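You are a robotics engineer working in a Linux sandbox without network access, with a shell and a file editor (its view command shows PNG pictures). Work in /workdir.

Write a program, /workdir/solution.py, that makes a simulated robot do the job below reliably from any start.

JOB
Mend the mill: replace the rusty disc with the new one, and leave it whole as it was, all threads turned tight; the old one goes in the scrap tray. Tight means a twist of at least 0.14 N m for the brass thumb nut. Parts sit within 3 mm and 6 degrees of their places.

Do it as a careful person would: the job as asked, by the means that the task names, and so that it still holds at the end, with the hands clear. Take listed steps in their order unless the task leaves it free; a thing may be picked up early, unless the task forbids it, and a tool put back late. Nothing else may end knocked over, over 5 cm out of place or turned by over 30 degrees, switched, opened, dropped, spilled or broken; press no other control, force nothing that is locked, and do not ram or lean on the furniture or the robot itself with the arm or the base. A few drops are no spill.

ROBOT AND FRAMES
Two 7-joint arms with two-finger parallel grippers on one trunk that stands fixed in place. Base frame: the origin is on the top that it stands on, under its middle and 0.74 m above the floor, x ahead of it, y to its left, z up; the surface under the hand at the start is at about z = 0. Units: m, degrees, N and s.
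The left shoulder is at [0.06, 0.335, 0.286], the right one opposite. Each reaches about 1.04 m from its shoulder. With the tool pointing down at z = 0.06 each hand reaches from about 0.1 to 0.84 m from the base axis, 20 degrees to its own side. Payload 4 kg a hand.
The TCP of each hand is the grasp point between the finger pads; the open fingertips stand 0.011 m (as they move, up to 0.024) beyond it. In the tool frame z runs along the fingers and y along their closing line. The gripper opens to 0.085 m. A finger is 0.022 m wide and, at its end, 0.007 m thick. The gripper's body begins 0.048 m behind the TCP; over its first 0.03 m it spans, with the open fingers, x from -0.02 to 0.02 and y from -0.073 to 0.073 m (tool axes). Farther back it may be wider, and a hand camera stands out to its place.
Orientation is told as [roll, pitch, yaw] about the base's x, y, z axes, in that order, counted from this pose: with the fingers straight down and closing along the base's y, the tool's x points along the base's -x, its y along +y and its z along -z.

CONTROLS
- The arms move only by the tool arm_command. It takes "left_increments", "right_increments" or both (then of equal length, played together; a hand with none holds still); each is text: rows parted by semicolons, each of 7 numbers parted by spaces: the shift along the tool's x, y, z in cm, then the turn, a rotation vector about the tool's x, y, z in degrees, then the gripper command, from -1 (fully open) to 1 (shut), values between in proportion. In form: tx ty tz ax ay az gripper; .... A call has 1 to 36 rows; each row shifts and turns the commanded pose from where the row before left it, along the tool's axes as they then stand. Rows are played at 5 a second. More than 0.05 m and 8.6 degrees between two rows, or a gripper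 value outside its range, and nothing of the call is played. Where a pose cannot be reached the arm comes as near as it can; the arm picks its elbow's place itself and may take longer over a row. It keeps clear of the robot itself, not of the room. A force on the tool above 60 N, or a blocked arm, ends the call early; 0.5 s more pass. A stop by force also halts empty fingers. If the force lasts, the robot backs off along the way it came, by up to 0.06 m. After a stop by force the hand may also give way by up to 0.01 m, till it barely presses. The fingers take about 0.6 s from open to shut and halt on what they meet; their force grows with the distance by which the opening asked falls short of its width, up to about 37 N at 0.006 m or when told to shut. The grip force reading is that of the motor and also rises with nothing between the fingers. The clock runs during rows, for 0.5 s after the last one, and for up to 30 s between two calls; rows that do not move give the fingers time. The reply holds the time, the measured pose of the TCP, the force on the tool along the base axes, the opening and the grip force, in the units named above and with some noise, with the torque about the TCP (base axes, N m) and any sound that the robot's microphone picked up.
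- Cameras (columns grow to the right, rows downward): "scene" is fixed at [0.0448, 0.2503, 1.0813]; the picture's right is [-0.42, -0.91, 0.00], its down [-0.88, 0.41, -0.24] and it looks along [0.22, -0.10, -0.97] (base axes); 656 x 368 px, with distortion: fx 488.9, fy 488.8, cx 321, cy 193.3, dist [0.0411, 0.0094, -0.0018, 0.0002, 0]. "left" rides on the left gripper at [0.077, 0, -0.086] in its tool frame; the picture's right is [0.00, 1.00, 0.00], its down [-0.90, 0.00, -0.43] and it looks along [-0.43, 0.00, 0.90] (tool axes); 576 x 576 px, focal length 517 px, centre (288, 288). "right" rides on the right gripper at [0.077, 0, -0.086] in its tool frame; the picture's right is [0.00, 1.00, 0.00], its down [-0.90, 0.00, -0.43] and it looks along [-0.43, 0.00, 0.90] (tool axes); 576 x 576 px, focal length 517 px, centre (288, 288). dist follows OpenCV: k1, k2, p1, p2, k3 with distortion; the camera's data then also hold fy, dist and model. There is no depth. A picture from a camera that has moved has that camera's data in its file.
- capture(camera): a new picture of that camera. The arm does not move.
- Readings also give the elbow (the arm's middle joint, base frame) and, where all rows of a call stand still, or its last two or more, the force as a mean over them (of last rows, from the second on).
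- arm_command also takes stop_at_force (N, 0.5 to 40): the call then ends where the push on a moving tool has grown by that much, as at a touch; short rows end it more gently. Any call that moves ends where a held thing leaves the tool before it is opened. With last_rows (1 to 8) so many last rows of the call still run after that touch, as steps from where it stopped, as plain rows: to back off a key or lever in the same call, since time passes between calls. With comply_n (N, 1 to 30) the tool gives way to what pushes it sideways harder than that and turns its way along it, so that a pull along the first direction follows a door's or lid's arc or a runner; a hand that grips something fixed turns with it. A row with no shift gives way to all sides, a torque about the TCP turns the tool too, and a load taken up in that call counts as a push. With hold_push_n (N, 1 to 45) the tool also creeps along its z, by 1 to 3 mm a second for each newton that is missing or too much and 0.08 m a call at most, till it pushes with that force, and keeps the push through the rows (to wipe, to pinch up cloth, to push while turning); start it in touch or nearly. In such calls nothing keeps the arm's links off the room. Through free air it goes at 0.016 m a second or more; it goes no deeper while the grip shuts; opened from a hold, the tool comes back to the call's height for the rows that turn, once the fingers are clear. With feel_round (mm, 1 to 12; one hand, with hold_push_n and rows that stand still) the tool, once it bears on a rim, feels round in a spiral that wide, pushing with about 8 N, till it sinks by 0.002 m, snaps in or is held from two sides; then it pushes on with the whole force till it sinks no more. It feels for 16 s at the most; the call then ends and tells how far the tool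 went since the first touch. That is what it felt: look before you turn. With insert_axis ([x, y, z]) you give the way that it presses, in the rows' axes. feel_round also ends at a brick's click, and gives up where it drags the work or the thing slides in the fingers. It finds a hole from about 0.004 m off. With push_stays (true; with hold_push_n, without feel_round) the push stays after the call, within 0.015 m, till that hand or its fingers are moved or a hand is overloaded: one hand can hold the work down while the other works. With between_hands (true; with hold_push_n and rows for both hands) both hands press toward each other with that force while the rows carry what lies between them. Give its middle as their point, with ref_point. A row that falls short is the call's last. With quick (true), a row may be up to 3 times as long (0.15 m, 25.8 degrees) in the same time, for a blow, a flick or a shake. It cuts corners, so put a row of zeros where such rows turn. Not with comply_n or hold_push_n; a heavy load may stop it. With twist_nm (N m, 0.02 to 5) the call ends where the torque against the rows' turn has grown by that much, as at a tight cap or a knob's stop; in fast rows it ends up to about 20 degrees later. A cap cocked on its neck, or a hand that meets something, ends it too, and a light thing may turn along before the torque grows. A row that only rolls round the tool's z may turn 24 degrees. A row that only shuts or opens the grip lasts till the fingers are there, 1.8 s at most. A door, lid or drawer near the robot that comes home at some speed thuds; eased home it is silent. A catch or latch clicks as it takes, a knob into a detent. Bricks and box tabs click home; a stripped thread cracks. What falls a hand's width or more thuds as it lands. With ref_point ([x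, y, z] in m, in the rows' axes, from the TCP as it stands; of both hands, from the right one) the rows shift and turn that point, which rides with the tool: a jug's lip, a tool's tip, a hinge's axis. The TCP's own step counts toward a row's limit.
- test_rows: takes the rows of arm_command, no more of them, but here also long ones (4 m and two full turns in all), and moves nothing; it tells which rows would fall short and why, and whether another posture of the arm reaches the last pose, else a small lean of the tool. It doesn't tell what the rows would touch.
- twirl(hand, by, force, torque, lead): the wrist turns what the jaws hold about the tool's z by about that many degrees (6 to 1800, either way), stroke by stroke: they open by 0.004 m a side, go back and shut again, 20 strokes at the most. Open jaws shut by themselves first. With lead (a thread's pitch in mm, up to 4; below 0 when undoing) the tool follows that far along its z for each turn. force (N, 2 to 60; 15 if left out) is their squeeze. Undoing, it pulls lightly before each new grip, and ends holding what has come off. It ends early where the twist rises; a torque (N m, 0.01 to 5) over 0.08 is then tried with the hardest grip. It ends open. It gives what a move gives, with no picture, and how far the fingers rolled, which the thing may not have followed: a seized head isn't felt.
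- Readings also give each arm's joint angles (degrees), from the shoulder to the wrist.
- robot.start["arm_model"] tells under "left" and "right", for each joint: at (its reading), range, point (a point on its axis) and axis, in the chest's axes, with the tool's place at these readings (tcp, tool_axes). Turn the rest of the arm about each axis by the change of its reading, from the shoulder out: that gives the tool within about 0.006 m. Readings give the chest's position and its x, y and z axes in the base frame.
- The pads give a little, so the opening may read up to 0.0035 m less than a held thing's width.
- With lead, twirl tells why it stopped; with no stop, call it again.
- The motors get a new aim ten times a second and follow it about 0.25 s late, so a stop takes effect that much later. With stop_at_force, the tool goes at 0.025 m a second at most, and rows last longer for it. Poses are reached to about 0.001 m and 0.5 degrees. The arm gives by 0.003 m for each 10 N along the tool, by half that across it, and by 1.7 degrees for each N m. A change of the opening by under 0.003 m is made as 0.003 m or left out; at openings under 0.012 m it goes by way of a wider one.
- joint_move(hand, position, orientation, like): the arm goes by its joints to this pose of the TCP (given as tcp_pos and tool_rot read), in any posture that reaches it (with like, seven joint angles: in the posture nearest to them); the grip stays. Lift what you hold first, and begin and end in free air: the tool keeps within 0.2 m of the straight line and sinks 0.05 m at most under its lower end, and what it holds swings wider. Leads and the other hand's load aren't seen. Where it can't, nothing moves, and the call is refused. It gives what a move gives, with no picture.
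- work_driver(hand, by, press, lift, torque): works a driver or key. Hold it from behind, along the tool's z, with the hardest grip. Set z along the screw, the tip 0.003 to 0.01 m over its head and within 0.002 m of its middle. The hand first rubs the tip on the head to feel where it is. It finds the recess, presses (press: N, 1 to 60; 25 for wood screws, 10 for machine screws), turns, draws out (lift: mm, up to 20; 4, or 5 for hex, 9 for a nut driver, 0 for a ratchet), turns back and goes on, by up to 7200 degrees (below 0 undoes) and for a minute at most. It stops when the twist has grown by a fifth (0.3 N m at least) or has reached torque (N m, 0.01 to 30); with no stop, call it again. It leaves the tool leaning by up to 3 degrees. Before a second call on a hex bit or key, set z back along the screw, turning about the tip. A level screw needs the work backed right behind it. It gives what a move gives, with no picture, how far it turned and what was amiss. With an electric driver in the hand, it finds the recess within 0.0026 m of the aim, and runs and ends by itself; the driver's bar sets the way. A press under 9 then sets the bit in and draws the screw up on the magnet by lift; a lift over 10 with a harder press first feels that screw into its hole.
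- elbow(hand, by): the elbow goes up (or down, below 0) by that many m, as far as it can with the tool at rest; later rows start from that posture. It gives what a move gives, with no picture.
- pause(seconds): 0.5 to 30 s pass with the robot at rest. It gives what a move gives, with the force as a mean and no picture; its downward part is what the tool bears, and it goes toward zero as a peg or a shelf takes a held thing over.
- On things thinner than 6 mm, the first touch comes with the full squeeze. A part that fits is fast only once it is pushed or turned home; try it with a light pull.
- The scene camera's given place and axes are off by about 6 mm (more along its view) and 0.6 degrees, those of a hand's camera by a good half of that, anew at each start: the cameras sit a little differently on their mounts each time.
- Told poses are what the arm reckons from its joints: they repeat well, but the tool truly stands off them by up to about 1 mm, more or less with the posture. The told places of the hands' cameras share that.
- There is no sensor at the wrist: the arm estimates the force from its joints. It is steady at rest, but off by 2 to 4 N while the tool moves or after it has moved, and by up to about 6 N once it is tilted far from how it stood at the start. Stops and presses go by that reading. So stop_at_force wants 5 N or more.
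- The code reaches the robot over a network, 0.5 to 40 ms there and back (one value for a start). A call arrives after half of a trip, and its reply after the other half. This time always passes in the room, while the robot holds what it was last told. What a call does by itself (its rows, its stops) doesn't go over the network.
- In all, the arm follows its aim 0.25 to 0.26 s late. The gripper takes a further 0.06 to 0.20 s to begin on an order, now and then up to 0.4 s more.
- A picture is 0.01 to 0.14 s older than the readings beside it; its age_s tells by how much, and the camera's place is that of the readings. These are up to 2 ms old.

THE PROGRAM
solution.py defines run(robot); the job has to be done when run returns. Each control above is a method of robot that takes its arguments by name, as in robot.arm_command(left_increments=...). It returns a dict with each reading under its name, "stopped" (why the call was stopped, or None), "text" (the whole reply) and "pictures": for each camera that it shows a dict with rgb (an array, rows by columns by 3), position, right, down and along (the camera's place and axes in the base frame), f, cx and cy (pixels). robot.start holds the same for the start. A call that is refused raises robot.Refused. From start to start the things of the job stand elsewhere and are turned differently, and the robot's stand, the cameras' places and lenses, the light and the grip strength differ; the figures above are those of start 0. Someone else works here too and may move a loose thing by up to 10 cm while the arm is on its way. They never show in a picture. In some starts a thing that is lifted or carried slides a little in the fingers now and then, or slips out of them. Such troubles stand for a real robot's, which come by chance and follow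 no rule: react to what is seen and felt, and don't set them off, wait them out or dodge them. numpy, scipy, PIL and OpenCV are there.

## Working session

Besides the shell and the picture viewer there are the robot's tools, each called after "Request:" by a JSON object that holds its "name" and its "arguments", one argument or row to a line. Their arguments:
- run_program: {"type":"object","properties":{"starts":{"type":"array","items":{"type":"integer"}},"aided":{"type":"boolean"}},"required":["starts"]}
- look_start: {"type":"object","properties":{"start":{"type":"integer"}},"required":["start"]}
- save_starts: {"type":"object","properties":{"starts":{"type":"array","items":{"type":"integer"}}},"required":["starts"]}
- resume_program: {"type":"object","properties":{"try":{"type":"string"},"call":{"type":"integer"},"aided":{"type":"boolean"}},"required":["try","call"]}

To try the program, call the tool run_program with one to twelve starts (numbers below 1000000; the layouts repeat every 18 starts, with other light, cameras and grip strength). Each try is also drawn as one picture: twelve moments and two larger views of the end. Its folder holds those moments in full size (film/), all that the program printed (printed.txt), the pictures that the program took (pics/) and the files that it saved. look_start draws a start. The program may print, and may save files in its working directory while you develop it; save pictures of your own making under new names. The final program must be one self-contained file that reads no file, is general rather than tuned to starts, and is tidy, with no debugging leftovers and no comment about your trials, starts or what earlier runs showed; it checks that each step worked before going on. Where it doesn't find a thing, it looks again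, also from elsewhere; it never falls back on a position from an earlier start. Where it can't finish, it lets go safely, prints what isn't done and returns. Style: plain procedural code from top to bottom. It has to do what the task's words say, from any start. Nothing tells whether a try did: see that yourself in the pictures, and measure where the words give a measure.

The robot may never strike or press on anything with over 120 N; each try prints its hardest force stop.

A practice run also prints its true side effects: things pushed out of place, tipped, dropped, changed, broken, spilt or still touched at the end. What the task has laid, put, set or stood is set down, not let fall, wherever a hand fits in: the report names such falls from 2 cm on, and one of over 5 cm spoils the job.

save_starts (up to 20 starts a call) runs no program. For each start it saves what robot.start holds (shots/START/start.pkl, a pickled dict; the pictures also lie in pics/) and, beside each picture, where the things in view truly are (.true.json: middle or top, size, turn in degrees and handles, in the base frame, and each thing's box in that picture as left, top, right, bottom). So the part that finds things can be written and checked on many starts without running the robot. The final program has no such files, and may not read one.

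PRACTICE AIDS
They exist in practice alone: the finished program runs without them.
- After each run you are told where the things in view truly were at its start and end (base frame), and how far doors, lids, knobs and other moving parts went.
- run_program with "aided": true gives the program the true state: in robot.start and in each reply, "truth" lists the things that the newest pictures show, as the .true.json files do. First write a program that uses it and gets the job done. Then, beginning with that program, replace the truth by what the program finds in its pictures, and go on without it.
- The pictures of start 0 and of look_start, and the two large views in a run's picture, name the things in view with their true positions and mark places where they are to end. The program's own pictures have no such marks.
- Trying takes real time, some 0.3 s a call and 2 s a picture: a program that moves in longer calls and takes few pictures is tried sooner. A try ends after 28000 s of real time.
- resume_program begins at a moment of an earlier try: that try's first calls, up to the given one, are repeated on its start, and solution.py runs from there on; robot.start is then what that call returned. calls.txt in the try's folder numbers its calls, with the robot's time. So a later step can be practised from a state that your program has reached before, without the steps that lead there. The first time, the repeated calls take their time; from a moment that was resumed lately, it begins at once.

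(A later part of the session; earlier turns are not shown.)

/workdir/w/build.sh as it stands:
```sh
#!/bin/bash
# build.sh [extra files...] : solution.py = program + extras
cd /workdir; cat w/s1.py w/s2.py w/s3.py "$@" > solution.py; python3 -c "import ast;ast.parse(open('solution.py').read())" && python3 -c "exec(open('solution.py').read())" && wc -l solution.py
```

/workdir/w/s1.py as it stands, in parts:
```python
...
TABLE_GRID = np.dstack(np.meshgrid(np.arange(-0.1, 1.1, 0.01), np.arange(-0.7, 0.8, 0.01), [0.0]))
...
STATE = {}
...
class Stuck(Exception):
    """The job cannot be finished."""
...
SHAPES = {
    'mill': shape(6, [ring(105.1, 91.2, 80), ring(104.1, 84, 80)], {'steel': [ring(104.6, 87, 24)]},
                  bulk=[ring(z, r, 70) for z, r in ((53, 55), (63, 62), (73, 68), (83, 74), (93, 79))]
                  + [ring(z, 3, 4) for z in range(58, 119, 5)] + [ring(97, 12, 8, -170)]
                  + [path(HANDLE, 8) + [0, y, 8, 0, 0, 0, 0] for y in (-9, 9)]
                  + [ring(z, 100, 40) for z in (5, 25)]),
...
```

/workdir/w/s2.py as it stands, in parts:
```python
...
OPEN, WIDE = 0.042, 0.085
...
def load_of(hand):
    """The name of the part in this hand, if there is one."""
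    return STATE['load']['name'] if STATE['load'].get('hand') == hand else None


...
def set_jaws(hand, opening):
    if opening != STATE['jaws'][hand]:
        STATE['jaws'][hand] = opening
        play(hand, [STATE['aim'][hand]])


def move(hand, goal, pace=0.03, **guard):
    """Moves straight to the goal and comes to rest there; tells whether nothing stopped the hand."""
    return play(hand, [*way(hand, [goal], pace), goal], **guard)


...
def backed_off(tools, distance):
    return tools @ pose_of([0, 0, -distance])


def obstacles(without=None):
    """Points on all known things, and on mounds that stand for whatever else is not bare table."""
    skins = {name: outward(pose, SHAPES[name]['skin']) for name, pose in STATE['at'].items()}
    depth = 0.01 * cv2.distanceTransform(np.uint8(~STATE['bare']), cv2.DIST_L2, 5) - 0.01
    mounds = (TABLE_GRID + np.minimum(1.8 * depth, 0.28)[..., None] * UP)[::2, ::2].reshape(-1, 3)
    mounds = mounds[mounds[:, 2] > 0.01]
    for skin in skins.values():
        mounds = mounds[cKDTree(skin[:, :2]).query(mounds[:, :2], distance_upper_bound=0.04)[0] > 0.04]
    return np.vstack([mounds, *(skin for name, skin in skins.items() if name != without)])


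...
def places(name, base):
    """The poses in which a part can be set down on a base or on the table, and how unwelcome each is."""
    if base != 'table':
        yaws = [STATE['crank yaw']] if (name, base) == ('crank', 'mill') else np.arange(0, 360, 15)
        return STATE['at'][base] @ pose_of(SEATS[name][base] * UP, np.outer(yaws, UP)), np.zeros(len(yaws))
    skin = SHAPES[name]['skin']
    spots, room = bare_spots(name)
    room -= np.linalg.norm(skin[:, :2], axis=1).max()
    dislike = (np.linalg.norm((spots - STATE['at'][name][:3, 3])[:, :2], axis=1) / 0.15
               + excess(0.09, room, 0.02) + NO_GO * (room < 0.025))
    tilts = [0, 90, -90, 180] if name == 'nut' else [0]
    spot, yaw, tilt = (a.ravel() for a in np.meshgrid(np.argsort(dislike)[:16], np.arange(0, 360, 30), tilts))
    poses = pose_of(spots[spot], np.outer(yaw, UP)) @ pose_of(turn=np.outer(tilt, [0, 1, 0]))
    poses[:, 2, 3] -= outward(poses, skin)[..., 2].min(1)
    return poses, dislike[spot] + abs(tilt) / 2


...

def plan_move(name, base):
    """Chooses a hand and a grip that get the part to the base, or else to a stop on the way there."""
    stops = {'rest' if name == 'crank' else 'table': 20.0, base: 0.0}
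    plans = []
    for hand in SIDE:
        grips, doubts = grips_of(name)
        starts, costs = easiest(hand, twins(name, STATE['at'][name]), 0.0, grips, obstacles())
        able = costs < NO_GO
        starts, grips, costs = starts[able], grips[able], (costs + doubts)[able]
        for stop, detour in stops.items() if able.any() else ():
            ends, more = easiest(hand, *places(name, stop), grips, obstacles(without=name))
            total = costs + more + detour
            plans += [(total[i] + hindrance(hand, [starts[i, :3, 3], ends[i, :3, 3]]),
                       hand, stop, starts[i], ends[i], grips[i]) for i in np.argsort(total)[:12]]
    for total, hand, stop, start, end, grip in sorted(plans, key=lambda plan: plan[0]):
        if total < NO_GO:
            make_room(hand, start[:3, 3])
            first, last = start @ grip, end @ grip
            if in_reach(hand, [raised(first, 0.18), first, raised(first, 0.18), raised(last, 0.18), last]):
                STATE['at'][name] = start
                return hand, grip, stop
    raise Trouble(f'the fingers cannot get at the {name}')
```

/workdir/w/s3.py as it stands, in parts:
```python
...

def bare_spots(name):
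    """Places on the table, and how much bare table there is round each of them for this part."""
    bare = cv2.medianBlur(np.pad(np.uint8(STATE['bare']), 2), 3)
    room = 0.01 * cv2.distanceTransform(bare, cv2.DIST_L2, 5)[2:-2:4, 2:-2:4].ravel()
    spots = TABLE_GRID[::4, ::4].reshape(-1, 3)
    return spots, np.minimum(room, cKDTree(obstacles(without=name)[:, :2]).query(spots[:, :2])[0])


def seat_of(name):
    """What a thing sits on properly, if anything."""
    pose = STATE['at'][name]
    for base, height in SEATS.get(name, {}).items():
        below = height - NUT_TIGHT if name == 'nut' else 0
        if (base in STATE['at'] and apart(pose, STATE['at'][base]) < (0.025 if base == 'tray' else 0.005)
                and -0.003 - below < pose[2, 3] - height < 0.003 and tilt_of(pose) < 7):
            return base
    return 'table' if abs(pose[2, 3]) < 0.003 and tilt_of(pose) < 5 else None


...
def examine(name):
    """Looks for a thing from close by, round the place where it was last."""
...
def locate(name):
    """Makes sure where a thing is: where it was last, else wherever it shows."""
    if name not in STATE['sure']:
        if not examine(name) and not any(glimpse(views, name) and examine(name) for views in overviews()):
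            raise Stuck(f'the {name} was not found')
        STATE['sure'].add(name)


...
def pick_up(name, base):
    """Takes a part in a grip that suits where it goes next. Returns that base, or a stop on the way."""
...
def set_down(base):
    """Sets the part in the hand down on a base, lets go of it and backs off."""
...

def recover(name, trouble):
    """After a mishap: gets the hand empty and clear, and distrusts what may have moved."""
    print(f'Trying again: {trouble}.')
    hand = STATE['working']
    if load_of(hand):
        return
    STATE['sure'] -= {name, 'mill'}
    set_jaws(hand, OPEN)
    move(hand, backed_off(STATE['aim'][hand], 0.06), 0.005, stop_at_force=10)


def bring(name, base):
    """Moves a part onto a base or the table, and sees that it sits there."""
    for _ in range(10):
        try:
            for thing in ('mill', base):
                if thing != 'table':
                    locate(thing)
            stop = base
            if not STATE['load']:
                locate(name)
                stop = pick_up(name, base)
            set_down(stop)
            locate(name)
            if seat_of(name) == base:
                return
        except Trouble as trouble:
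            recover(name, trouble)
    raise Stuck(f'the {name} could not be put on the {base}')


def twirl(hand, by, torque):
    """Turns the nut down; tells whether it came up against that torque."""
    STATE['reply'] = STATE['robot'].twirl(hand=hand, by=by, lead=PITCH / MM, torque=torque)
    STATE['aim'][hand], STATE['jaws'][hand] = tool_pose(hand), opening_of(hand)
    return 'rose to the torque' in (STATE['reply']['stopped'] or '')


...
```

```bash
cd /workdir; python3 - <<'EOF'
s=open('w/s2.py').read()
s=s.replace('''def obstacles(without=None):''','''def bare_table():
    """Which cells of the table's grid have been seen bare."""
    return cv2.medianBlur(np.uint8(STATE['bare']), 5)


def obstacles(without=None):''')
s=s.replace("cv2.distanceTransform(np.uint8(~STATE['bare']), cv2.DIST_L2, 5) - 0.01","cv2.distanceTransform(1 - bare_table(), cv2.DIST_L2, 5) - 0.01")
old=s[s.index("    skin = SHAPES[name]['skin']\n    spots, room = bare_spots(name)"):s.index("    dislike = (np.linalg.norm((spots")]
new='''    skin, spots = SHAPES[name]['skin'], TABLE_GRID[::4, ::4].reshape(-1, 3)
    room = np.minimum(0.01 * cv2.distanceTransform(bare_table(), cv2.DIST_L2, 5)[::4, ::4].ravel(),
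                      cKDTree(obstacles(without=name)[:, :2]).query(spots[:, :2])[0])
    room -= np.linalg.norm(skin[:, :2], axis=1).max()
'''
s=s.replace(old,new)
s=s.replace('''def plan_move(name, base):
    """Chooses a hand and a grip that get the part to the base, or else to a stop on the way there."""
    stops = {'rest' if name == 'crank' else 'table': 20.0, base: 0.0}
''','''def refuge(name, base):
    """Where a part can be put down to be gripped anew on its way to the base."""
    return 'table' if name != 'crank' else 'rest' if base == 'mill' else 'mill'


def plan_move(name, base):
    """Chooses a hand and a grip that get the part to the base, or else to a stop on the way there."""
    stops = {'rest' if name == 'crank' else 'table': 20.0, base: 0.0}
''')
open('w/s2.py','w').write(s)

s=open('w/s3.py').read()
old=s[s.index("def bare_spots("):s.index("def seat_of(")]
s=s.replace(old,'')
old=s[s.index("def recover("):s.index("def twirl(")]
new='''def recover(name, trouble):
    """After a mishap: distrusts what may have moved, and backs an empty hand off."""
    print(f'Trying again: {trouble}.')
    hand = STATE['working']
    if not load_of(hand):
        STATE['sure'] -= {name, 'mill'}
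        set_jaws(hand, OPEN)
        if STATE['aim'][hand][2, 3] < 0.17:
            move(hand, backed_off(STATE['aim'][hand], 0.06), 0.005, stop_at_force=10)


def bring(name, base):
    """Moves a part onto a base or the table, and sees that it sits there."""
    failures = 0
    for _ in range(10):
        try:
            locate('mill')
            if STATE['load']:
                failures += 1
                stop = refuge(name, base) if failures > 1 else base
            else:
                failures = 0
                locate(base)
                locate(name)
                if seat_of(name) == base:
                    return
                stop = pick_up(name, base)
            locate(stop)
            set_down(stop)
        except Trouble as trouble:
            recover(name, trouble)
    raise Stuck(f'the {name} could not be put on the {base}')


'''
s=s.replace(old,new)
s=s.replace('''    if name not in STATE['sure']:
        if not examine(name)''','''    if name not in {'table', *STATE['sure']}:
        if not examine(name)''')
open('w/s3.py','w').write(s)
EOF
w/build.sh w/dbg.py
```

```text
1325 solution.py
```

Request:
{"name": "run_program", "arguments": {
  "starts": [0,1,4],
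  "aided": true
}}

```text
start 0: the program ran to its end; ended at 510 s after 300 calls; force stops 0; side effects: none; picture: runs/019_start0/film.png
truly, at the start (base frame, m): food mill bowl middle [0.274, 0.275, 0.059], turned -95.0 degrees; new disc middle [0.348, 0.004, 0.025], turned 13.0 degrees; mill crank middle [0.264, 0.218, 0.098], turned -95.0 degrees; brass thumb nut middle [0.265, 0.231, 0.116], turned -95.0 degrees; rusty disc middle [0.265, 0.231, 0.075], turned -95.0 degrees; scrap tray top [0.31, -0.18, 0.004], turned -90.0 degrees; crank rest middle [0.32, 0.495, 0.03], turned -90.0 degrees; leaflet middle [0.596, 0.288, 0.133], turned -98.0 degrees; scrap tray middle [0.31, -0.18, 0.011], turned -90.0 degrees
truly, at the end (base frame, m): food mill bowl middle [0.274, 0.275, 0.059], turned -96.0 degrees; new disc middle [0.348, 0.004, 0.025], turned 13.0 degrees; mill crank middle [0.309, 0.489, 0.058], turned -150.0 degrees; brass thumb nut middle [0.181, 0.02, 0.009], turned 112.0 degrees; rusty disc middle [0.31, -0.181, 0.029], turned -61.0 degrees; scrap tray top [0.31, -0.18, 0.004], turned -90.0 degrees; scrap tray middle [0.31, -0.18, 0.011], turned -90.0 degrees; crank rest middle [0.32, 0.495, 0.03], turned -90.0 degrees; leaflet middle [0.596, 0.288, 0.133], turned -98.0 degrees
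 disc the right hand was held up on its way] 
Trying again: the right hand was held up on its way.
 501.8     [291] arm_c r 1  [346.9, -0.8, 200.7] [-1.4, 0.3, 166.5] F [2.7, 0.0, -0.4] w 0.0423 q [89, 77, 121, 100, 108, -117, -175] e [76, 82, 371] 
 501.8   > locate [mill] 
 501.8     > examine [mill] 
 501.8       > examine_mill [right] 
 503.0         [292] arm_c r 1  [347.0, -0.9, 200.7] [-1.4, 0.3, 166.5] F [2.9, 0.1, -0.1] w 0.0851 q [89, 77, 121, 100, 108, -117, -175] e [76, 82, 371] 
 503.8         [293] elbow r 1 {'by': 0.2} [346.9, -0.9, 200.7] [-1.4, 0.3, 166.5] F [2.6, 0.1, -0.3] w 0.0851 q [89, 77, 121, 100, 108, -117, -175] e [76, 82, 371] ['right hand out of reach, approached as far as the arm can: row 1']
 504.6         [294] elbow r 1 {'by': 0.2} [346.9, -0.8, 200.7] [-1.4, 0.3, 166.5] F [2.8, 0.0, -0.1] w 0.0851 q [89, 77, 121, 100, 108, -117, -175] e [76, 82, 371] ['right hand out of reach, approached as far as the arm can: row 1']
 505.5         [295] elbow r 1 {'by': 0.2} [346.9, -0.8, 200.7] [-1.4, 0.3, 166.5] F [2.8, 0.3, -0.2] w 0.0851 q [89, 77, 121, 100, 108, -117, -175] e [76, 82, 371] ['right hand out of reach, approached as far as the arm can: row 1']
 506.3         [296] elbow r 1 {'by': 0.2} [347.0, -0.9, 200.7] [-1.4, 0.3, 166.5] F [2.8, 0.0, -0.2] w 0.0851 q [89, 77, 121, 100, 108, -117, -175] e [76, 82, 371] ['right hand out of reach, approached as far as the arm can: row 1']
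 507.1         [297] elbow r 1 {'by': 0.2} [346.9, -0.8, 200.7] [-1.4, 0.3, 166.5] F [2.9, 0.0, -0.1] w 0.0851 q [89, 77, 121, 100, 108, -117, -175] e [76, 82, 371] ['right hand out of reach, approached as far as the arm can: row 1']
 507.9         [298] elbow r 1 {'by': 0.2} [347.0, -0.9, 200.7] [-1.4, 0.3, 166.5] F [2.6, 0.0, -0.2] w 0.0851 q [89, 77, 121, 100, 108, -117, -175] e [76, 82, 371] ['right hand out of reach, approached as far as the arm can: row 1']
 508.7         [299] arm_c r 12  [346.9, -0.8, 201.7] [-1.4, 0.3, 166.5] F [2.2, 0.4, -1.0] w 0.0851 q [89, 77, 121, 100, 108, -117, -175] e [76, 81, 373] ['right hand out of reach, approached as far as the arm can: row 1 (row 1: joint 6, 7 at its end (1 is at the sh']
 508.7   > recover [new disc the right hand was held up on its way] 
Trying again: the right hand was held up on its way.
 510.0     [300] arm_c r 1  [346.4, -0.6, 201.6] [-1.4, 0.3, 166.5] F [1.4, 0.7, 0.0] w 0.0416 q [90, 77, 121, 100, 108, -117, -175] e [75, 82, 372] 
Not finished: the new disc could not be put on the mill.

start 1: the program ran to its end; ended at 876 s after 412 calls; force stops 0; side effects: none; picture: runs/019_start1/film.png
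truly, at the start (base frame, m): food mill bowl middle [0.317, 0.185, 0.059], turned -71.0 degrees; new disc middle [0.4, -0.06, 0.025], turned 152.0 degrees; mill crank middle [0.332, 0.129, 0.098], turned -71.0 degrees; brass thumb nut middle [0.327, 0.141, 0.116], turned -71.0 degrees; rusty disc middle [0.327, 0.141, 0.075], turned -71.0 degrees; scrap tray top [0.36, -0.23, 0.004], turned -90.0 degrees; scrap tray middle [0.36, -0.23, 0.011], turned -90.0 degrees; leaflet middle [0.613, 0.285, 0.133], turned -81.0 degrees
truly, at the end (base frame, m): food mill bowl middle [0.319, 0.183, 0.059], turned -71.0 degrees; new disc middle [0.329, 0.14, 0.075], turned 174.0 degrees; mill crank middle [0.333, 0.127, 0.098], turned -72.0 degrees; brass thumb nut middle [0.329, 0.139, 0.116], turned 175.0 degrees; rusty disc middle [0.36, -0.231, 0.029], turned -16.0 degrees; scrap tray top [0.36, -0.23, 0.004], turned -90.0 degrees; crank rest middle [0.37, 0.446, 0.03], turned -90.0 degrees; scrap tray middle [0.36, -0.23, 0.011], turned -90.0 degrees
22, 5, 39, -64] e [177, 278, 687] ['hardest press of base, trunk or arm so far: 35 N', 'stops so far: 1']
 847.0   [404] twirl l 1 {'by': 360, 'lead': 1.25, 'torque': 0.2} [328.4, 138.8, 135.4] [0.5, -0.3, 87.4] F [0.6, -1.0, -0.2] w 0.0451 q [2, 24, -42, 120, 23, 43, 32] e [227, 330, 671] ['hardest press of base, trunk or arm so far: 35 N', 'stops so far: 1', 'fingers rolled: 328.0', 'strokes: 4', 'stopped: the twist at the wrist rose to the torque asked for']
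 848.2   [405] arm_c l 1  [328.3, 138.8, 135.4] [0.5, -0.3, 87.4] F [0.6, -1.1, -0.2] w 0.042 q [2, 24, -42, 120, 23, 43, 32] e [228, 330, 671] ['hardest press of base, trunk or arm so far: 35 N', 'stops so far: 1']
 848.2   [406] picture left
 848.2   - track [view mill 0.45] = True (328.4 139.0 0.0 y-70.9 t0.0) q 0.95 TRUE c(318 183 59) y-70.0 t0 z[0.0, 0.118] 
 848.2   - track [view nut 0.25] = True (328.3 139.1 106.7 y-70.9 t0.0) q 0.67 s0.74 TRUE c(329 139 116) y179.0 t0 z[0.107, 0.125] 
 852.2   [407] arm_c l 15  [328.5, 139.5, 135.5] [0.0, -0.3, -156.4] F [0.9, -0.4, -0.1] w 0.042 q [25, 18, -11, 122, 5, 40, -64] e [180, 277, 684] ['hardest press of base, trunk or arm so far: 35 N', 'stops so far: 1']
 864.5   [408] twirl l 1 {'by': 30, 'lead': 1.25, 'torque': 0.25} [329.0, 139.4, 135.5] [0.0, -0.3, -170.0] F [0.8, 0.6, -1.2] w 0.0451 q [23, 18, -14, 121, 6, 40, -52] e [184, 282, 685] ['hardest press of base, trunk or arm so far: 35 N', 'stops so far: 1', 'fingers rolled: 2.0', 'strokes: 2', 'stopped: the twist at the wrist rose to the torque asked for']
 865.7   [409] arm_c l 1  [329.0, 139.3, 135.5] [0.0, -0.3, -170.0] F [1.1, 0.5, -1.3] w 0.0425 q [23, 18, -14, 121, 6, 40, -52] e [184, 282, 685] ['hardest press of base, trunk or arm so far: 35 N', 'stops so far: 1']
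 869.8   [410] arm_c l 18 {'stop_at_force': 10} [328.9, 138.9, 215.9] [0.0, -0.3, -170.1] F [0.1, -0.3, -0.4] w 0.0425 q [21, 10, -15, 113, 3, 56, -48] e [131, 308, 700] ['hardest press of base, trunk or arm so far: 35 N', 'stops so far: 1']
 869.8 > park [left [0.328 0.139 0.   ]] 
 871.7   [411] arm_c l 7  [329.8, 139.3, 215.4] [0.1, 0.0, 143.7] F [-0.4, -0.4, 1.2] w 0.0425 q [16, 10, -21, 113, 4, 56, -4] e [135, 314, 699] ['hardest press of base, trunk or arm so far: 35 N', 'stops so far: 1']
 875.6   [412] arm_c l 17  [323.4, 484.3, 380.2] [0.0, 0.2, -150.3] F [0.9, -0.2, -0.8] w 0.0425 q [-17, -1, 12, 94, 0, 86, 0] e [48, 332, 706] ['hardest press of base, trunk or arm so far: 35 N', 'stops so far: 1']
The mill is mended.

start 4: the program ran to its end; ended at 812 s after 352 calls; force stops 0; side effects: none; picture: runs/019_start4/film.png
truly, at the start (base frame, m): food mill bowl middle [0.451, 0.016, 0.059], turned -8.0 degrees; new disc middle [0.703, -0.008, 0.025], turned 106.0 degrees; mill crank middle [0.508, 0.004, 0.098], turned -8.0 degrees; brass thumb nut middle [0.495, 0.005, 0.116], turned -8.0 degrees; rusty disc middle [0.495, 0.005, 0.075], turned -8.0 degrees; scrap tray top [0.88, 0.01, 0.004], turned 0.0 degrees; leaflet middle [0.597, 0.307, 0.133], turned 5.0 degrees; crank rest middle [0.205, 0.02, 0.03], turned 0.0 degrees
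truly, at the end (base frame, m): food mill bowl middle [0.453, 0.018, 0.059], turned -12.0 degrees; new disc middle [0.495, 0.004, 0.075], turned 95.0 degrees; mill crank middle [0.508, 0.0, 0.098], turned -17.0 degrees; brass thumb nut middle [0.496, 0.004, 0.116], turned -132.0 degrees; rusty disc middle [0.882, 0.01, 0.029], turned 15.0 degrees; scrap tray top [0.88, 0.01, 0.004], turned 0.0 degrees; leaflet middle [0.597, 0.307, 0.133], turned 5.0 degrees
, 41, 21, 79, -16, 61, -107] e [248, -118, 596] 
 747.0   [341] picture right
 747.0   - track [view mill 0.45] = True (495.6 5.5 0.0 y-7.7 t0.0) q 0.61 s0.61 TRUE c(452 16 59) y-8.0 t0 z[0.0, 0.118] 
 747.0   - track [view nut 0.25] = True (495.6 6.2 107.4 y-7.7 t0.0) q 0.66 s0.75 TRUE c(496 5 117) y-127.0 t0 z[0.108, 0.126] 
 752.8   [342] arm_c r 23  [495.8, 4.8, 136.3] [0.2, 0.1, -81.7] F [-1.3, 0.6, 0.1] w 0.0412 q [24, 43, -24, 78, 18, 61, 47] e [325, -216, 592] 
 783.0   [343] twirl r 1 {'by': 360, 'lead': 1.25, 'torque': 0.2} [496.3, 4.4, 134.7] [0.4, 0.4, 161.7] F [-0.4, 0.8, 2.0] w 0.0444 q [40, 41, 5, 78, -3, 60, -53] e [273, -151, 601] ['fingers rolled: 326.0', 'strokes: 4', 'stopped: the twist at the wrist rose to the torque asked for']
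 784.2   [344] arm_c r 1  [496.3, 4.4, 134.7] [0.4, 0.4, 161.7] F [-0.2, 0.8, 2.0] w 0.0412 q [40, 41, 5, 78, -3, 60, -53] e [273, -151, 601] 
 784.2   [345] picture right
 784.2   - track [view mill 0.45] = True (496.1 5.1 0.0 y-7.7 t0.0) q 0.66 s0.66 TRUE c(453 16 59) y-8.0 t0 z[0.0, 0.118] 
 784.2   - track [view nut 0.25] = True (496.0 5.1 107.0 y-7.7 t0.0) q 0.64 s0.64 TRUE c(496 5 116) y-124.0 t0 z[0.107, 0.125] 
 788.5   [346] arm_c r 15  [496.6, 5.0, 136.3] [0.0, -0.1, -82.0] F [-0.9, 0.4, 0.5] w 0.0412 q [24, 43, -24, 77, 18, 62, 46] e [326, -216, 591] 
 800.0   [347] twirl r 1 {'by': 30, 'lead': 1.25, 'torque': 0.25} [495.7, 5.6, 136.3] [-0.1, 0.0, -87.2] F [0.1, 0.9, 2.0] w 0.0444 q [25, 43, -23, 77, 17, 62, 42] e [324, -213, 592] ['fingers rolled: 2.0', 'strokes: 2', 'stopped: the twist at the wrist rose to the torque asked for']
 801.2   [348] arm_c r 1  [495.7, 5.6, 136.3] [-0.1, 0.0, -87.2] F [0.0, 0.8, 1.9] w 0.0412 q [25, 43, -23, 77, 17, 62, 42] e [324, -213, 592] 
 805.1   [349] arm_c r 17 {'stop_at_force': 10} [495.5, 5.2, 216.8] [-0.1, 0.0, -87.2] F [-0.4, -0.2, 0.9] w 0.0412 q [24, 39, -24, 70, 15, 73, 44] e [301, -224, 614] 
 805.1 > park [right [0.496 0.005 0.   ]] 
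 806.3   [350] elbow r 1 {'by': 0.2} [495.4, 5.1, 216.3] [-0.2, -0.1, -87.2] F [-0.2, 0.5, 1.0] w 0.0412 q [29, 37, -14, 70, 9, 72, 48] e [285, -208, 619] ['right hand out of reach, approached as far as the arm can: row 1']
 808.4   [351] arm_c r 8  [495.8, 5.1, 215.9] [0.0, 0.1, -141.9] F [1.2, 0.5, 1.3] w 0.0412 q [36, 36, -1, 71, 1, 71, 0] e [265, -185, 624] 
 812.5   [352] arm_c r 18  [360.3, -335.2, 380.4] [0.3, -0.2, -179.9] F [-0.6, 0.2, 0.8] w 0.0412 q [13, -2, 13, 95, 0, 87, 0] e [48, -339, 706] 
The mill is mended.
```

```bash
cd /workdir && ls runs | tail -20 && cat w/s1.py
```

```text
013_start11
013_start12
013_start13
013_start2
013_start3
013_start5
013_start6
013_start7
013_start8
013_start9
014_start0
015_start0
016_start0
017_start0
018_start0
018_start1
018_start4
019_start0
019_start1
019_start4
"""Mend the food mill: swap its rusty disc for the new one and screw it together again.

Poses are 4 x 4 matrices in the base frame. A part's own frame has its origin at the
foot of its bore and z up the bore; the crank's x points to its knob.
"""
import cv2
import numpy as np
from scipy.spatial import cKDTree
from scipy.spatial.transform import Rotation

MM = 0.001
UP = np.array([0.0, 0.0, 1.0])
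RANDOM = np.random.default_rng(0)
TABLE_GRID = np.dstack(np.meshgrid(np.arange(-0.1, 1.1, 0.01), np.arange(-0.7, 0.8, 0.01), [0.0]))

# What is known so far: the robot, its last reply and where the things are.
STATE = {}


class Trouble(Exception):
    """A step did not work out, but can be tried again."""


class Stuck(Exception):
    """The job cannot be finished."""


# ---------------------------------------------------------------- poses

def pose_of(position=(0, 0, 0), turn=(0, 0, 0)):
    """Pose (or stack of poses) from a position and a rotation vector in degrees."""
    position, turn = np.broadcast_arrays(np.asarray(position, float), np.asarray(turn, float))
    pose = np.zeros(position.shape[:-1] + (4, 4))
    pose[..., :3, :3] = Rotation.from_rotvec(turn.reshape(-1, 3), degrees=True).as_matrix().reshape(
        pose[..., :3, :3].shape)
    pose[..., :3, 3] = position
    pose[..., 3, 3] = 1
    return pose


def standing(place, z=0.0, yaw=0.0):
    return pose_of([place[0], place[1], z], [0, 0, yaw])


def nudged(pose, shift=(0, 0, 0), turn=(0, 0, 0)):
    """The pose shifted along, and turned about, the base axes through its own origin."""
    change = pose_of(shift, turn)
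    result = change @ pose
    result[..., :3, 3] = pose[..., :3, 3] + change[..., :3, 3]
    return result


def outward(pose, points):
    return points @ np.swapaxes(pose[..., :3, :3], -1, -2) + pose[..., None, :3, 3]


def inward(pose, points):
    return (points - pose[..., None, :3, 3]) @ pose[..., :3, :3]


def heading(vector):
    return np.degrees(np.arctan2(vector[..., 1], vector[..., 0]))


def towards(angle):
    return np.array([np.cos(np.radians(angle)), np.sin(np.radians(angle)), 0.0])


def wrapped(angle, middle=0.0):
    return middle + (angle - middle + 180) % 360 - 180


def tilt_of(pose):
    return np.degrees(np.arccos(np.clip(pose[..., 2, 2], -1, 1)))


def apart(a, b):
    """Level distance between two poses."""
    return np.linalg.norm(a[:2, 3] - b[:2, 3])


# ---------------------------------------------------------------- shapes, in mm
# An edge point is a row: place, direction, radius. With a radius it stands for the side
# of a round rod, wherever the camera sees that side.

def ring(z, radius, count, x=0.0):
    a = np.linspace(0, 2 * np.pi, count, endpoint=False)
    return np.column_stack([x + radius * np.cos(a), radius * np.sin(a), z + 0 * a,
                            -np.sin(a), np.cos(a), 0 * a, 0 * a])


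def path(corners, count, radius=0.0):
    corners = np.array(corners, float)
    return np.array([[*(a + t * (b - a)), *((b - a) / np.linalg.norm(b - a)), r]
                     for a, b in zip(corners, corners[1:])
                     for t in np.linspace(0.12, 0.88, count) for r in sorted({-radius, radius})])


def oblong(z, x, y, count):
    return path([(x, y, z), (-x, y, z), (-x, -y, z), (x, -y, z), (x, y, z)], count)


def upright_rod(low, high, radius, count, x=0.0):
    return path([(x, 0, low), (x, 0, high)], count, radius)


def shape(grain, edges, colours, solids=(), bulk=()):
    """grain: the coarsest useful resolution. solids: upright cylinders (x, low, high, radius)."""
    skin = [ring(z, r, int(r) + 8, x) for x, low, high, r in solids
            for z in np.linspace(low, high, int(high - low) // 6 + 2)]
    return {'grain': grain * MM,
            'edges': np.vstack(edges) * [MM, MM, MM, 1, 1, 1, MM],
            'colours': {name: np.vstack(rows)[:, :3] * MM for name, rows in colours.items()},
            'solids': np.array(solids).reshape(-1, 4) * MM,
            'skin': np.vstack([*skin, *bulk, *edges])[:, :3] * MM}


def disc_shape(colour):
    return shape(6, [ring(2.7, 52.5, 60), ring(0, 52.5, 16), ring(50, 7.55, 20), ring(50, 4.65, 16),
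                     ring(0, 4.65, 8), upright_rod(5, 48, 8.8, 5)],
                 {colour: [ring(2, 47, 12), ring(2, 26, 6), upright_rod(10, 50, 0, 3)]},
                 [(0, 0, 2.7, 52.5), (0, 2.7, 50, 8.8)], [ring(2.7, r, r) for r in (20, 31, 42)])


BLADE = np.array([[*(49.46 * towards(a)[:2]), z]
                  for a, z in zip(np.linspace(100, 260, 7), np.linspace(4.1, 22.4, 7))])
ARM = [(13, 0, 29.3), (43, 0, 29.3), (62.3, 0, 52)]
HANDLE = [(-106, 0, 97), (-176, 0, 97)]
SHAPES = {
    'mill': shape(6, [ring(105.1, 91.2, 80), ring(104.1, 84, 80)], {'steel': [ring(104.6, 87, 24)]},
                  bulk=[ring(z, r, 70) for z, r in ((53, 55), (63, 62), (73, 68), (83, 74), (93, 79))]
                  + [ring(z, 3, 4) for z in range(58, 119, 5)] + [ring(97, 12, 8, -170)]
                  + [path(HANDLE, 8) + [0, y, 8, 0, 0, 0, 0] for y in (-9, 9)]
                  + [ring(z, 100, 40) for z in (5, 25)]),
    'handle': shape(4, [path([(-x, 0, 97), (-x - 12, 0, 97)], 4, r)
                        for x, r in ((93, 3.6), (117, 10.6), (129, 11), (141, 11.3), (153, 11.7))],
                    {'brown': [path(HANDLE, 6)]}),
    'nut': shape(2.5, [ring(18, 14.9, 40), ring(18, 4.2, 16), ring(4.6, 14.9, 28), ring(0, 8.8, 24),
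                       ring(0, 4.4, 16), upright_rod(4.6, 18, 15, 3)],
                 {'brass': [ring(17, 11, 8), ring(5, 11, 8)]}, [(0, 4.6, 18, 14.9), (0, 0, 4.6, 8.8)]),
    'crank': shape(5, [path(BLADE, 8), *[path([c * [0.35, 0.35, 1], c], 8) for c in BLADE[::6]],
                       ring(52, 12.7, 28), ring(52, 4.9, 18), ring(0, 12.7, 12), upright_rod(22, 50, 13, 4),
                       path(ARM, 4, 3), ring(86.2, 8, 14, 62.3), ring(77, 12, 14, 62.3),
                       upright_rod(66, 77, 12, 2, 62.3)],
                   {'red': [ring(66, 7, 4, 62.3), ring(79, 7, 4, 62.3)],
                    'steel': [BLADE * [0.8, 0.8, 1], np.array([[0, 0, 25], [0, 0, 45]])]},
                   [(0, 0, 52, 12.7), (62.3, 66, 77, 12), (62.3, 56, 86.2, 8)],
                   [path(BLADE * [k, k, 1], 3) for k in (0.5, 0.75)]),
    'old disc': disc_shape('rust'),
    'new disc': disc_shape('steel'),
    'rest': shape(5, [oblong(10.2, 55, 50, 14), ring(60, 7, 16), upright_rod(15, 58, 8, 4)],
                  {'wood': [oblong(10, 46, 41, 4)]}, [(0, 10, 60, 7)], [oblong(10, 30, 28, 6)]),
    'tray': shape(7, [oblong(21, 80, 80, 14)], {'blue': [oblong(10, 70, 70, 5)]},
                  bulk=[oblong(22, 76, 76, 20)]),
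}

# Colours as ranges of log(red / green) and log(blue / green), counted from the table's.
COLOURS = {'brass': ((-0.3, -3.0), (0.3, -0.15)), 'red': ((0.5, 0.1), (3.0, 0.7)),
           'rust': ((0.15, -0.15), (0.55, 0.4)), 'steel': ((-0.3, 0.25), (-0.05, 0.62)),
           'wood': ((0.025, 0.05), (0.12, 0.17)), 'blue': ((-0.8, 0.72), (-0.33, 1.3)),
           'brown': ((0.03, 0.08), (0.35, 0.42))}


def fingertip(opening):
    """How far the fingertips stand beyond the TCP."""
    return np.interp(opening, [0.04, 0.06, 0.085], [0.0237, 0.0205, 0.011])


def hand_boxes(opening):
    """The hand as boxes (low corner, high corner) in the tool frame: pads, fingers, body, camera."""
    y, z = opening / 2, fingertip(opening)
    finger = np.array([[(-0.011, y, z - 0.04), (0.011, y + 0.008, z)],
                       [(-0.014, y + 0.004, z - 0.06), (0.014, y + 0.02, z - 0.019)],
                       [(-0.02, y, -0.078), (0.02, min(y + 0.04, 0.073), z - 0.045)]])
    boxes = [np.sort(box * [1, side, 1], axis=0) for box in finger for side in (1, -1)]
    return np.array(boxes + [[(-0.04, -0.055, -0.3), (0.04, 0.055, -0.078)],
                             [(0.04, -0.025, -0.13), (0.105, 0.025, -0.07)]])


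def box_corners(boxes):
    return np.stack([boxes[:, [i, j, k], [0, 1, 2]] for i in (0, 1) for j in (0, 1) for k in (0, 1)], 1)


# ---------------------------------------------------------------- pictures

def make_view(camera, picture):
    """A picture made ready for measuring: undistorted, with its colours and the fingers masked."""
    rgb, f = np.ascontiguousarray(picture['rgb']), picture['f']
    lens = np.array([[f, 0, picture['cx']], [0, f, picture['cy']], [0, 0, 1.0]])
    if picture.get('dist') is not None:
        true_lens = lens.copy()
        true_lens[1, 1] = picture.get('fy', f)
        rgb = cv2.undistort(rgb, true_lens, np.array(picture['dist'], float), None, lens)
    told = pose_of(picture['position'])
    told[:3, :3] = Rotation.from_matrix(
        np.column_stack([picture['right'], picture['down'], picture['along']])).as_matrix()
    view = {'camera': camera, 'told': told, 'f': f, 'middle': lens[:2, 2] - 0.5, 'maps': {},
            'image': cv2.GaussianBlur(rgb.astype(np.float32), (0, 0), 0.7),
            'free': np.pad(np.ones(np.subtract(rgb.shape[:2], 6), np.float32), 3)}

    logs = np.log(cv2.GaussianBlur(view['image'], (0, 0), 0.8) + 4)
    tint = logs[..., [0, 2]] - logs[..., [1]]
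    table = cv2.inRange(tint, (0.0, -0.6), (0.3, -0.3)) > 0
    if table.mean() > 0.2 or (table.any() and camera not in STATE['table tint']):
        STATE['table tint'][camera] = np.median(tint[table], axis=0)
    view['tint'] = (tint - STATE['table tint'].get(camera, (0.15, -0.44))).astype(np.float32)

    if camera != 'scene':
        for corners in box_corners(hand_boxes(opening_of(camera))[:6]):
            blank_out(view, outward(tool_pose(camera), corners))
    return view


def blank_out(view, points):
    """Marks the part of the picture that a body with these points covers as unusable."""
    hull = cv2.convexHull(np.int32(project(view, points)))
    cv2.fillConvexPoly(view['free'], hull, 0)
    cv2.polylines(view['free'], [hull], True, 0, 5)


def camera_pose(view):
    return view['told'] @ STATE['mount'][view['camera']]


def project(view, points):
    seen = inward(camera_pose(view), points)
    return seen[..., :2] / np.maximum(seen[..., 2:], 0.01) * view['f'] + view['middle']


def sample(image, pixels):
    """Values of an image at an array (rows, columns, 2) of pixels."""
    return cv2.remap(image, pixels.astype(np.float32), None, cv2.INTER_LINEAR)


def hidden(points, eye, solids):
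    """Which points lie behind one of the solids; points and eye are in the solids' frame."""
    sight = eye - points
    rise = np.where(abs(sight[..., 2]) < 1e-9, 1e-9, sight[..., 2])
    run = (sight[..., :2] ** 2).sum(-1) + 1e-12
    covered = np.zeros(points.shape[:-1], bool)
    for x, low, high, radius in solids:
        a, b = (low + 0.4 * MM - points[..., 2]) / rise, (high - 0.4 * MM - points[..., 2]) / rise
        first, last = np.maximum(np.minimum(a, b), 0), np.minimum(np.maximum(a, b), 1)
        offset = points[..., :2] - [x, 0]
        nearest = np.clip(-(offset * sight[..., :2]).sum(-1) / run, first, last)
        miss = ((offset + nearest[..., None] * sight[..., :2]) ** 2).sum(-1)
        covered |= (first < last) & (miss < (radius - 0.4 * MM) ** 2)
    return covered


def outline(view, name, poses):
    """A thing's edge points at each pose: places, pixels, normals, and which of them show."""
    edges = SHAPES[name]['edges']
    eye = inward(poses, camera_pose(view)[None, :3, 3])
    along, radius = edges[:, 3:6], edges[:, 6:]
    out = eye - edges[:, :3]
    out -= (out * along).sum(-1, keepdims=True) * along
    distance = np.linalg.norm(out, axis=-1, keepdims=True) + 1e-9
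    near = np.minimum(abs(radius) / distance, 1)
    local = edges[:, :3] + (radius * np.sqrt(1 - near ** 2) * np.cross(along, out)
                            + abs(radius) * near * out) / distance
    points = outward(poses, local)
    pixels = project(view, points)
    step = project(view, outward(poses, local + 0.1 * MM * along)) - pixels
    normals = step[..., ::-1] * [1, -1] / (np.linalg.norm(step, axis=-1, keepdims=True) + 1e-9)
    facing = (near[..., 0] < 0.7) & ~hidden(local, eye, SHAPES[name]['solids'])
    return points, pixels, normals, facing & (sample(view['free'], pixels) > 0.9), facing


def coarse_maps(view, name, shrink):
    """A smaller picture's edge directions (as doubled angles) and its masks of a thing's colours."""
    if (name, shrink) not in view['maps']:
        def small(image):
            return cv2.resize(image, None, fx=1 / shrink, fy=1 / shrink, interpolation=cv2.INTER_AREA)
        masks = {colour: small(view['free'] * (cv2.inRange(view['tint'], *COLOURS[colour]) > 0))
                 for colour in SHAPES[name]['colours']}
        layers = np.dstack([small(view['image']), *(40 * mask for mask in masks.values())])
        dx, dy = (cv2.Sobel(layers, -1, *order) / 8 for order in ((1, 0), (0, 1)))
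        size = np.sqrt((dx ** 2 + dy ** 2).sum(-1, keepdims=True)) + 1e-6
        angles = np.dstack([(dx ** 2 - dy ** 2).sum(-1), (2 * dx * dy).sum(-1)]) / (size * (size + 4))
        view['maps'][name, shrink] = cv2.GaussianBlur(angles, (0, 0), 0.6), masks
    return view['maps'][name, shrink]


def colour_match(view, name, poses, shrink=1):
    """How much of a thing, at each pose, shows its own colours; what is not in view counts a third."""
    shares = []
    for colour, mask in coarse_maps(view, name, shrink)[1].items():
        pixels = project(view, outward(poses, SHAPES[name]['colours'][colour]))
        unseen = 1 - sample(view['free'], pixels)
        shares.append((sample(mask, (pixels + 0.5) / shrink - 0.5) + unseen / 3).mean(-1))
    return np.mean(shares, axis=0)


def likeness(views, name, poses, grain):
    """How well each pose explains the views, judged at a resolution of `grain` metres."""
    total = np.zeros(len(poses))
    for view in views:
        distance = np.median(np.linalg.norm(poses[:, :3, 3] - camera_pose(view)[:3, 3], axis=1))
        shrink = 2 ** int(np.clip(np.round(np.log2(0.7 * grain * view['f'] / distance)), 0, 4))
        for start in range(0, len(poses), 1000):
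            some = poses[start:start + 1000]
            _, pixels, n, shown, facing = outline(view, name, some)
            angles = sample(coarse_maps(view, name, shrink)[0], (pixels + 0.5) / shrink - 0.5)
            agree = angles[..., 0] * (n[..., 0] ** 2 - n[..., 1] ** 2) + 2 * angles[..., 1] * n.prod(-1)
            total[start:start + 1000] += ((agree * shown).sum(1) / facing.sum(1).clip(20)
                                          + 0.5 * colour_match(view, name, some, shrink))
    return total / len(views)


def edge_offsets(view, pixels, normals, reach):
    """For each point the way along its normal to the best edge within reach, and whether there is one."""
    steps = np.arange(-reach - 1, reach + 1.1, 0.5)
    line = pixels[:, None] + steps[:, None] * normals[:, None]
    aside = normals[:, None, ::-1] * [1, -1]
    strips = [sample(view['image'], line + k * aside) for k in (-1, 0, 1)]
    profile = np.mean(strips, axis=0)
    across = np.linalg.norm(profile[:, 2:] - profile[:, :-2], axis=2)
    lengthwise = np.linalg.norm(strips[2] - strips[0], axis=2)[:, 2:-2] / 2
    before, here, after = across[:, :-2], across[:, 1:-1], across[:, 2:]
    peaks = (here >= before) & (here > after) & (here > 2.5) & (here > 2 * lengthwise)
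    merit = peaks * np.minimum(here, 20) * np.exp(-(steps[2:-2] / reach) ** 2)
    best = np.arange(len(pixels)), merit.argmax(1)
    fine = (before - after)[best] / np.minimum((before - 2 * here + after)[best], -1e-6) / 4
    return steps[2:-2][best[1]] + fine.clip(-0.25, 0.25), merit[best] > 0


def edge_equations(view, name, pose, reach):
    """Weighted equations that move a thing's edge points onto the edges seen, and how many fit."""
    points, pixels, normals, shown, _ = (a[0] for a in outline(view, name, pose[None]))
    offsets, found = edge_offsets(view, pixels, normals, reach)
    use = shown & found
    pull = np.column_stack([((project(view, points + 1e-5 * axis) - pixels) * normals).sum(1) / 1e-5
                            for axis in np.eye(3)])
    weight = use / np.sqrt(1 + (4 * offsets / reach) ** 2) / max(1.5, reach)
    return points, pull * weight[:, None], offsets * weight, (use & (abs(offsets) < 0.9)).sum(), shown.sum()


def by_pose(points, pull, origin):
    """The equations' coefficients for a shift (m) and a turn (degrees) about the origin."""
    return np.hstack([pull, np.radians(np.cross(points - origin, pull))])


def refine(views, name, pose, slack, reaches=(6, 4, 3, 2, 1.5)):
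    """Fits a pose to the edges. slack: how far each of its six freedoms may be off (m, degrees).

    Returns the pose and the share of the thing's visible edge points that lie on edges.
    """
    slack, moved = np.array(slack, float), np.zeros(6)
    for reach in (*reaches, reaches[-1]):
        parts = [edge_equations(view, name, pose, reach) for view in views]
        rows = np.vstack([by_pose(p[0], p[1], pose[:3, 3]) for p in parts]) * slack
        step = np.linalg.solve(rows.T @ rows + np.eye(6), rows.T @ np.hstack([p[2] for p in parts]) - moved)
        moved += step
        pose = nudged(pose, *np.split(step * slack, 2))
    return pose, sum(p[3] for p in parts) / max(sum(p[4] for p in parts), 30)


def best_of(fits):
    return max(fits, key=lambda fit: fit[1])


def search(views, name, poses, slack):
    """The best fit that can be grown from the given trial poses, and its quality (0 to 1)."""
    grain = SHAPES[name]['grain']
    match = np.concatenate([np.mean([colour_match(view, name, some) for view in views], axis=0)
                            for some in np.array_split(poses, len(poses) // 20000 + 1)])
    order = np.argsort(-match)[:30000]
    poses = poses[order[match[order] > 0.36]]
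    if not len(poses):
        return None, 0.0
    swing = np.degrees(1 / np.linalg.norm(SHAPES[name]['skin'], axis=1).max())
    for size in grain * np.array([1, 1, 0.7, 0.5, 0.35, 0.25]):
        best = poses[np.argsort(-likeness(views, name, poses, size))[:40]]
        spread = np.minimum(size * np.repeat([0.5, 0.7 * swing], 3), slack)
        jitter = RANDOM.normal(size=(20, len(best), 6)) * spread
        jitter[0] = 0
        poses = nudged(best, jitter[..., :3], jitter[..., 3:]).reshape(-1, 4, 4)
    pose, quality = best_of(refine(views, name, pose, slack) for pose in best[:40:8])
    coloured = np.mean([colour_match(view, name, pose[None]) for view in views]) > 0.36
    return pose, quality * coloured


def calibrate(views, trials):
    """Finds how a hand's camera truly sits from views of the mill's rim at different wrist rolls.

    trials are trial poses of the mill. Tells whether the views agree in the end.
    """
    camera = views[0]['camera']
    seen = [search([view], 'mill', trials, [0.005, 0.005, 0.005, 0, 0, 0])[0] for view in views]
    if any(pose is None for pose in seen):
        return False
    rows = np.vstack([np.hstack([np.eye(3, 2), -view['told'][:3, :3]]) for view in views])
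    first = np.linalg.lstsq(rows, np.hstack([pose[:3, 3] for pose in seen]), rcond=None)[0]
    mill, STATE['mount'][camera] = standing(first), pose_of(first[2:])

    slack = np.array([0.01, 0.01, 0.004, 0.004, 0.005, 0.4, 0.4, 0.4])
    moved = np.zeros(8)
    for reach in (7, 5, 3, 2, 2, 1.5, 1.5):
        rows, wanted, good, shown = [], [], 0, 0
        for view in views:
            points, pull, offsets, fitting, count = edge_equations(view, 'mill', mill, reach)
            own = camera_pose(view)
            rows.append(np.hstack([pull[:, :2], -by_pose(inward(own, points), pull @ own[:3, :3], 0)]))
            wanted.append(offsets)
            good, shown = good + fitting, shown + count
        rows = np.vstack(rows) * slack
        step = np.linalg.solve(rows.T @ rows + np.eye(8), rows.T @ np.hstack(wanted) - moved)
        moved += step
        step *= slack
        mill = nudged(mill, [*step[:2], 0])
        STATE['mount'][camera] = STATE['mount'][camera] @ pose_of(step[2:5], step[5:])
    agreed = good > 0.65 * max(shown, 100)
    if not agreed:
        STATE['mount'][camera] = np.eye(4)
    return agreed
```

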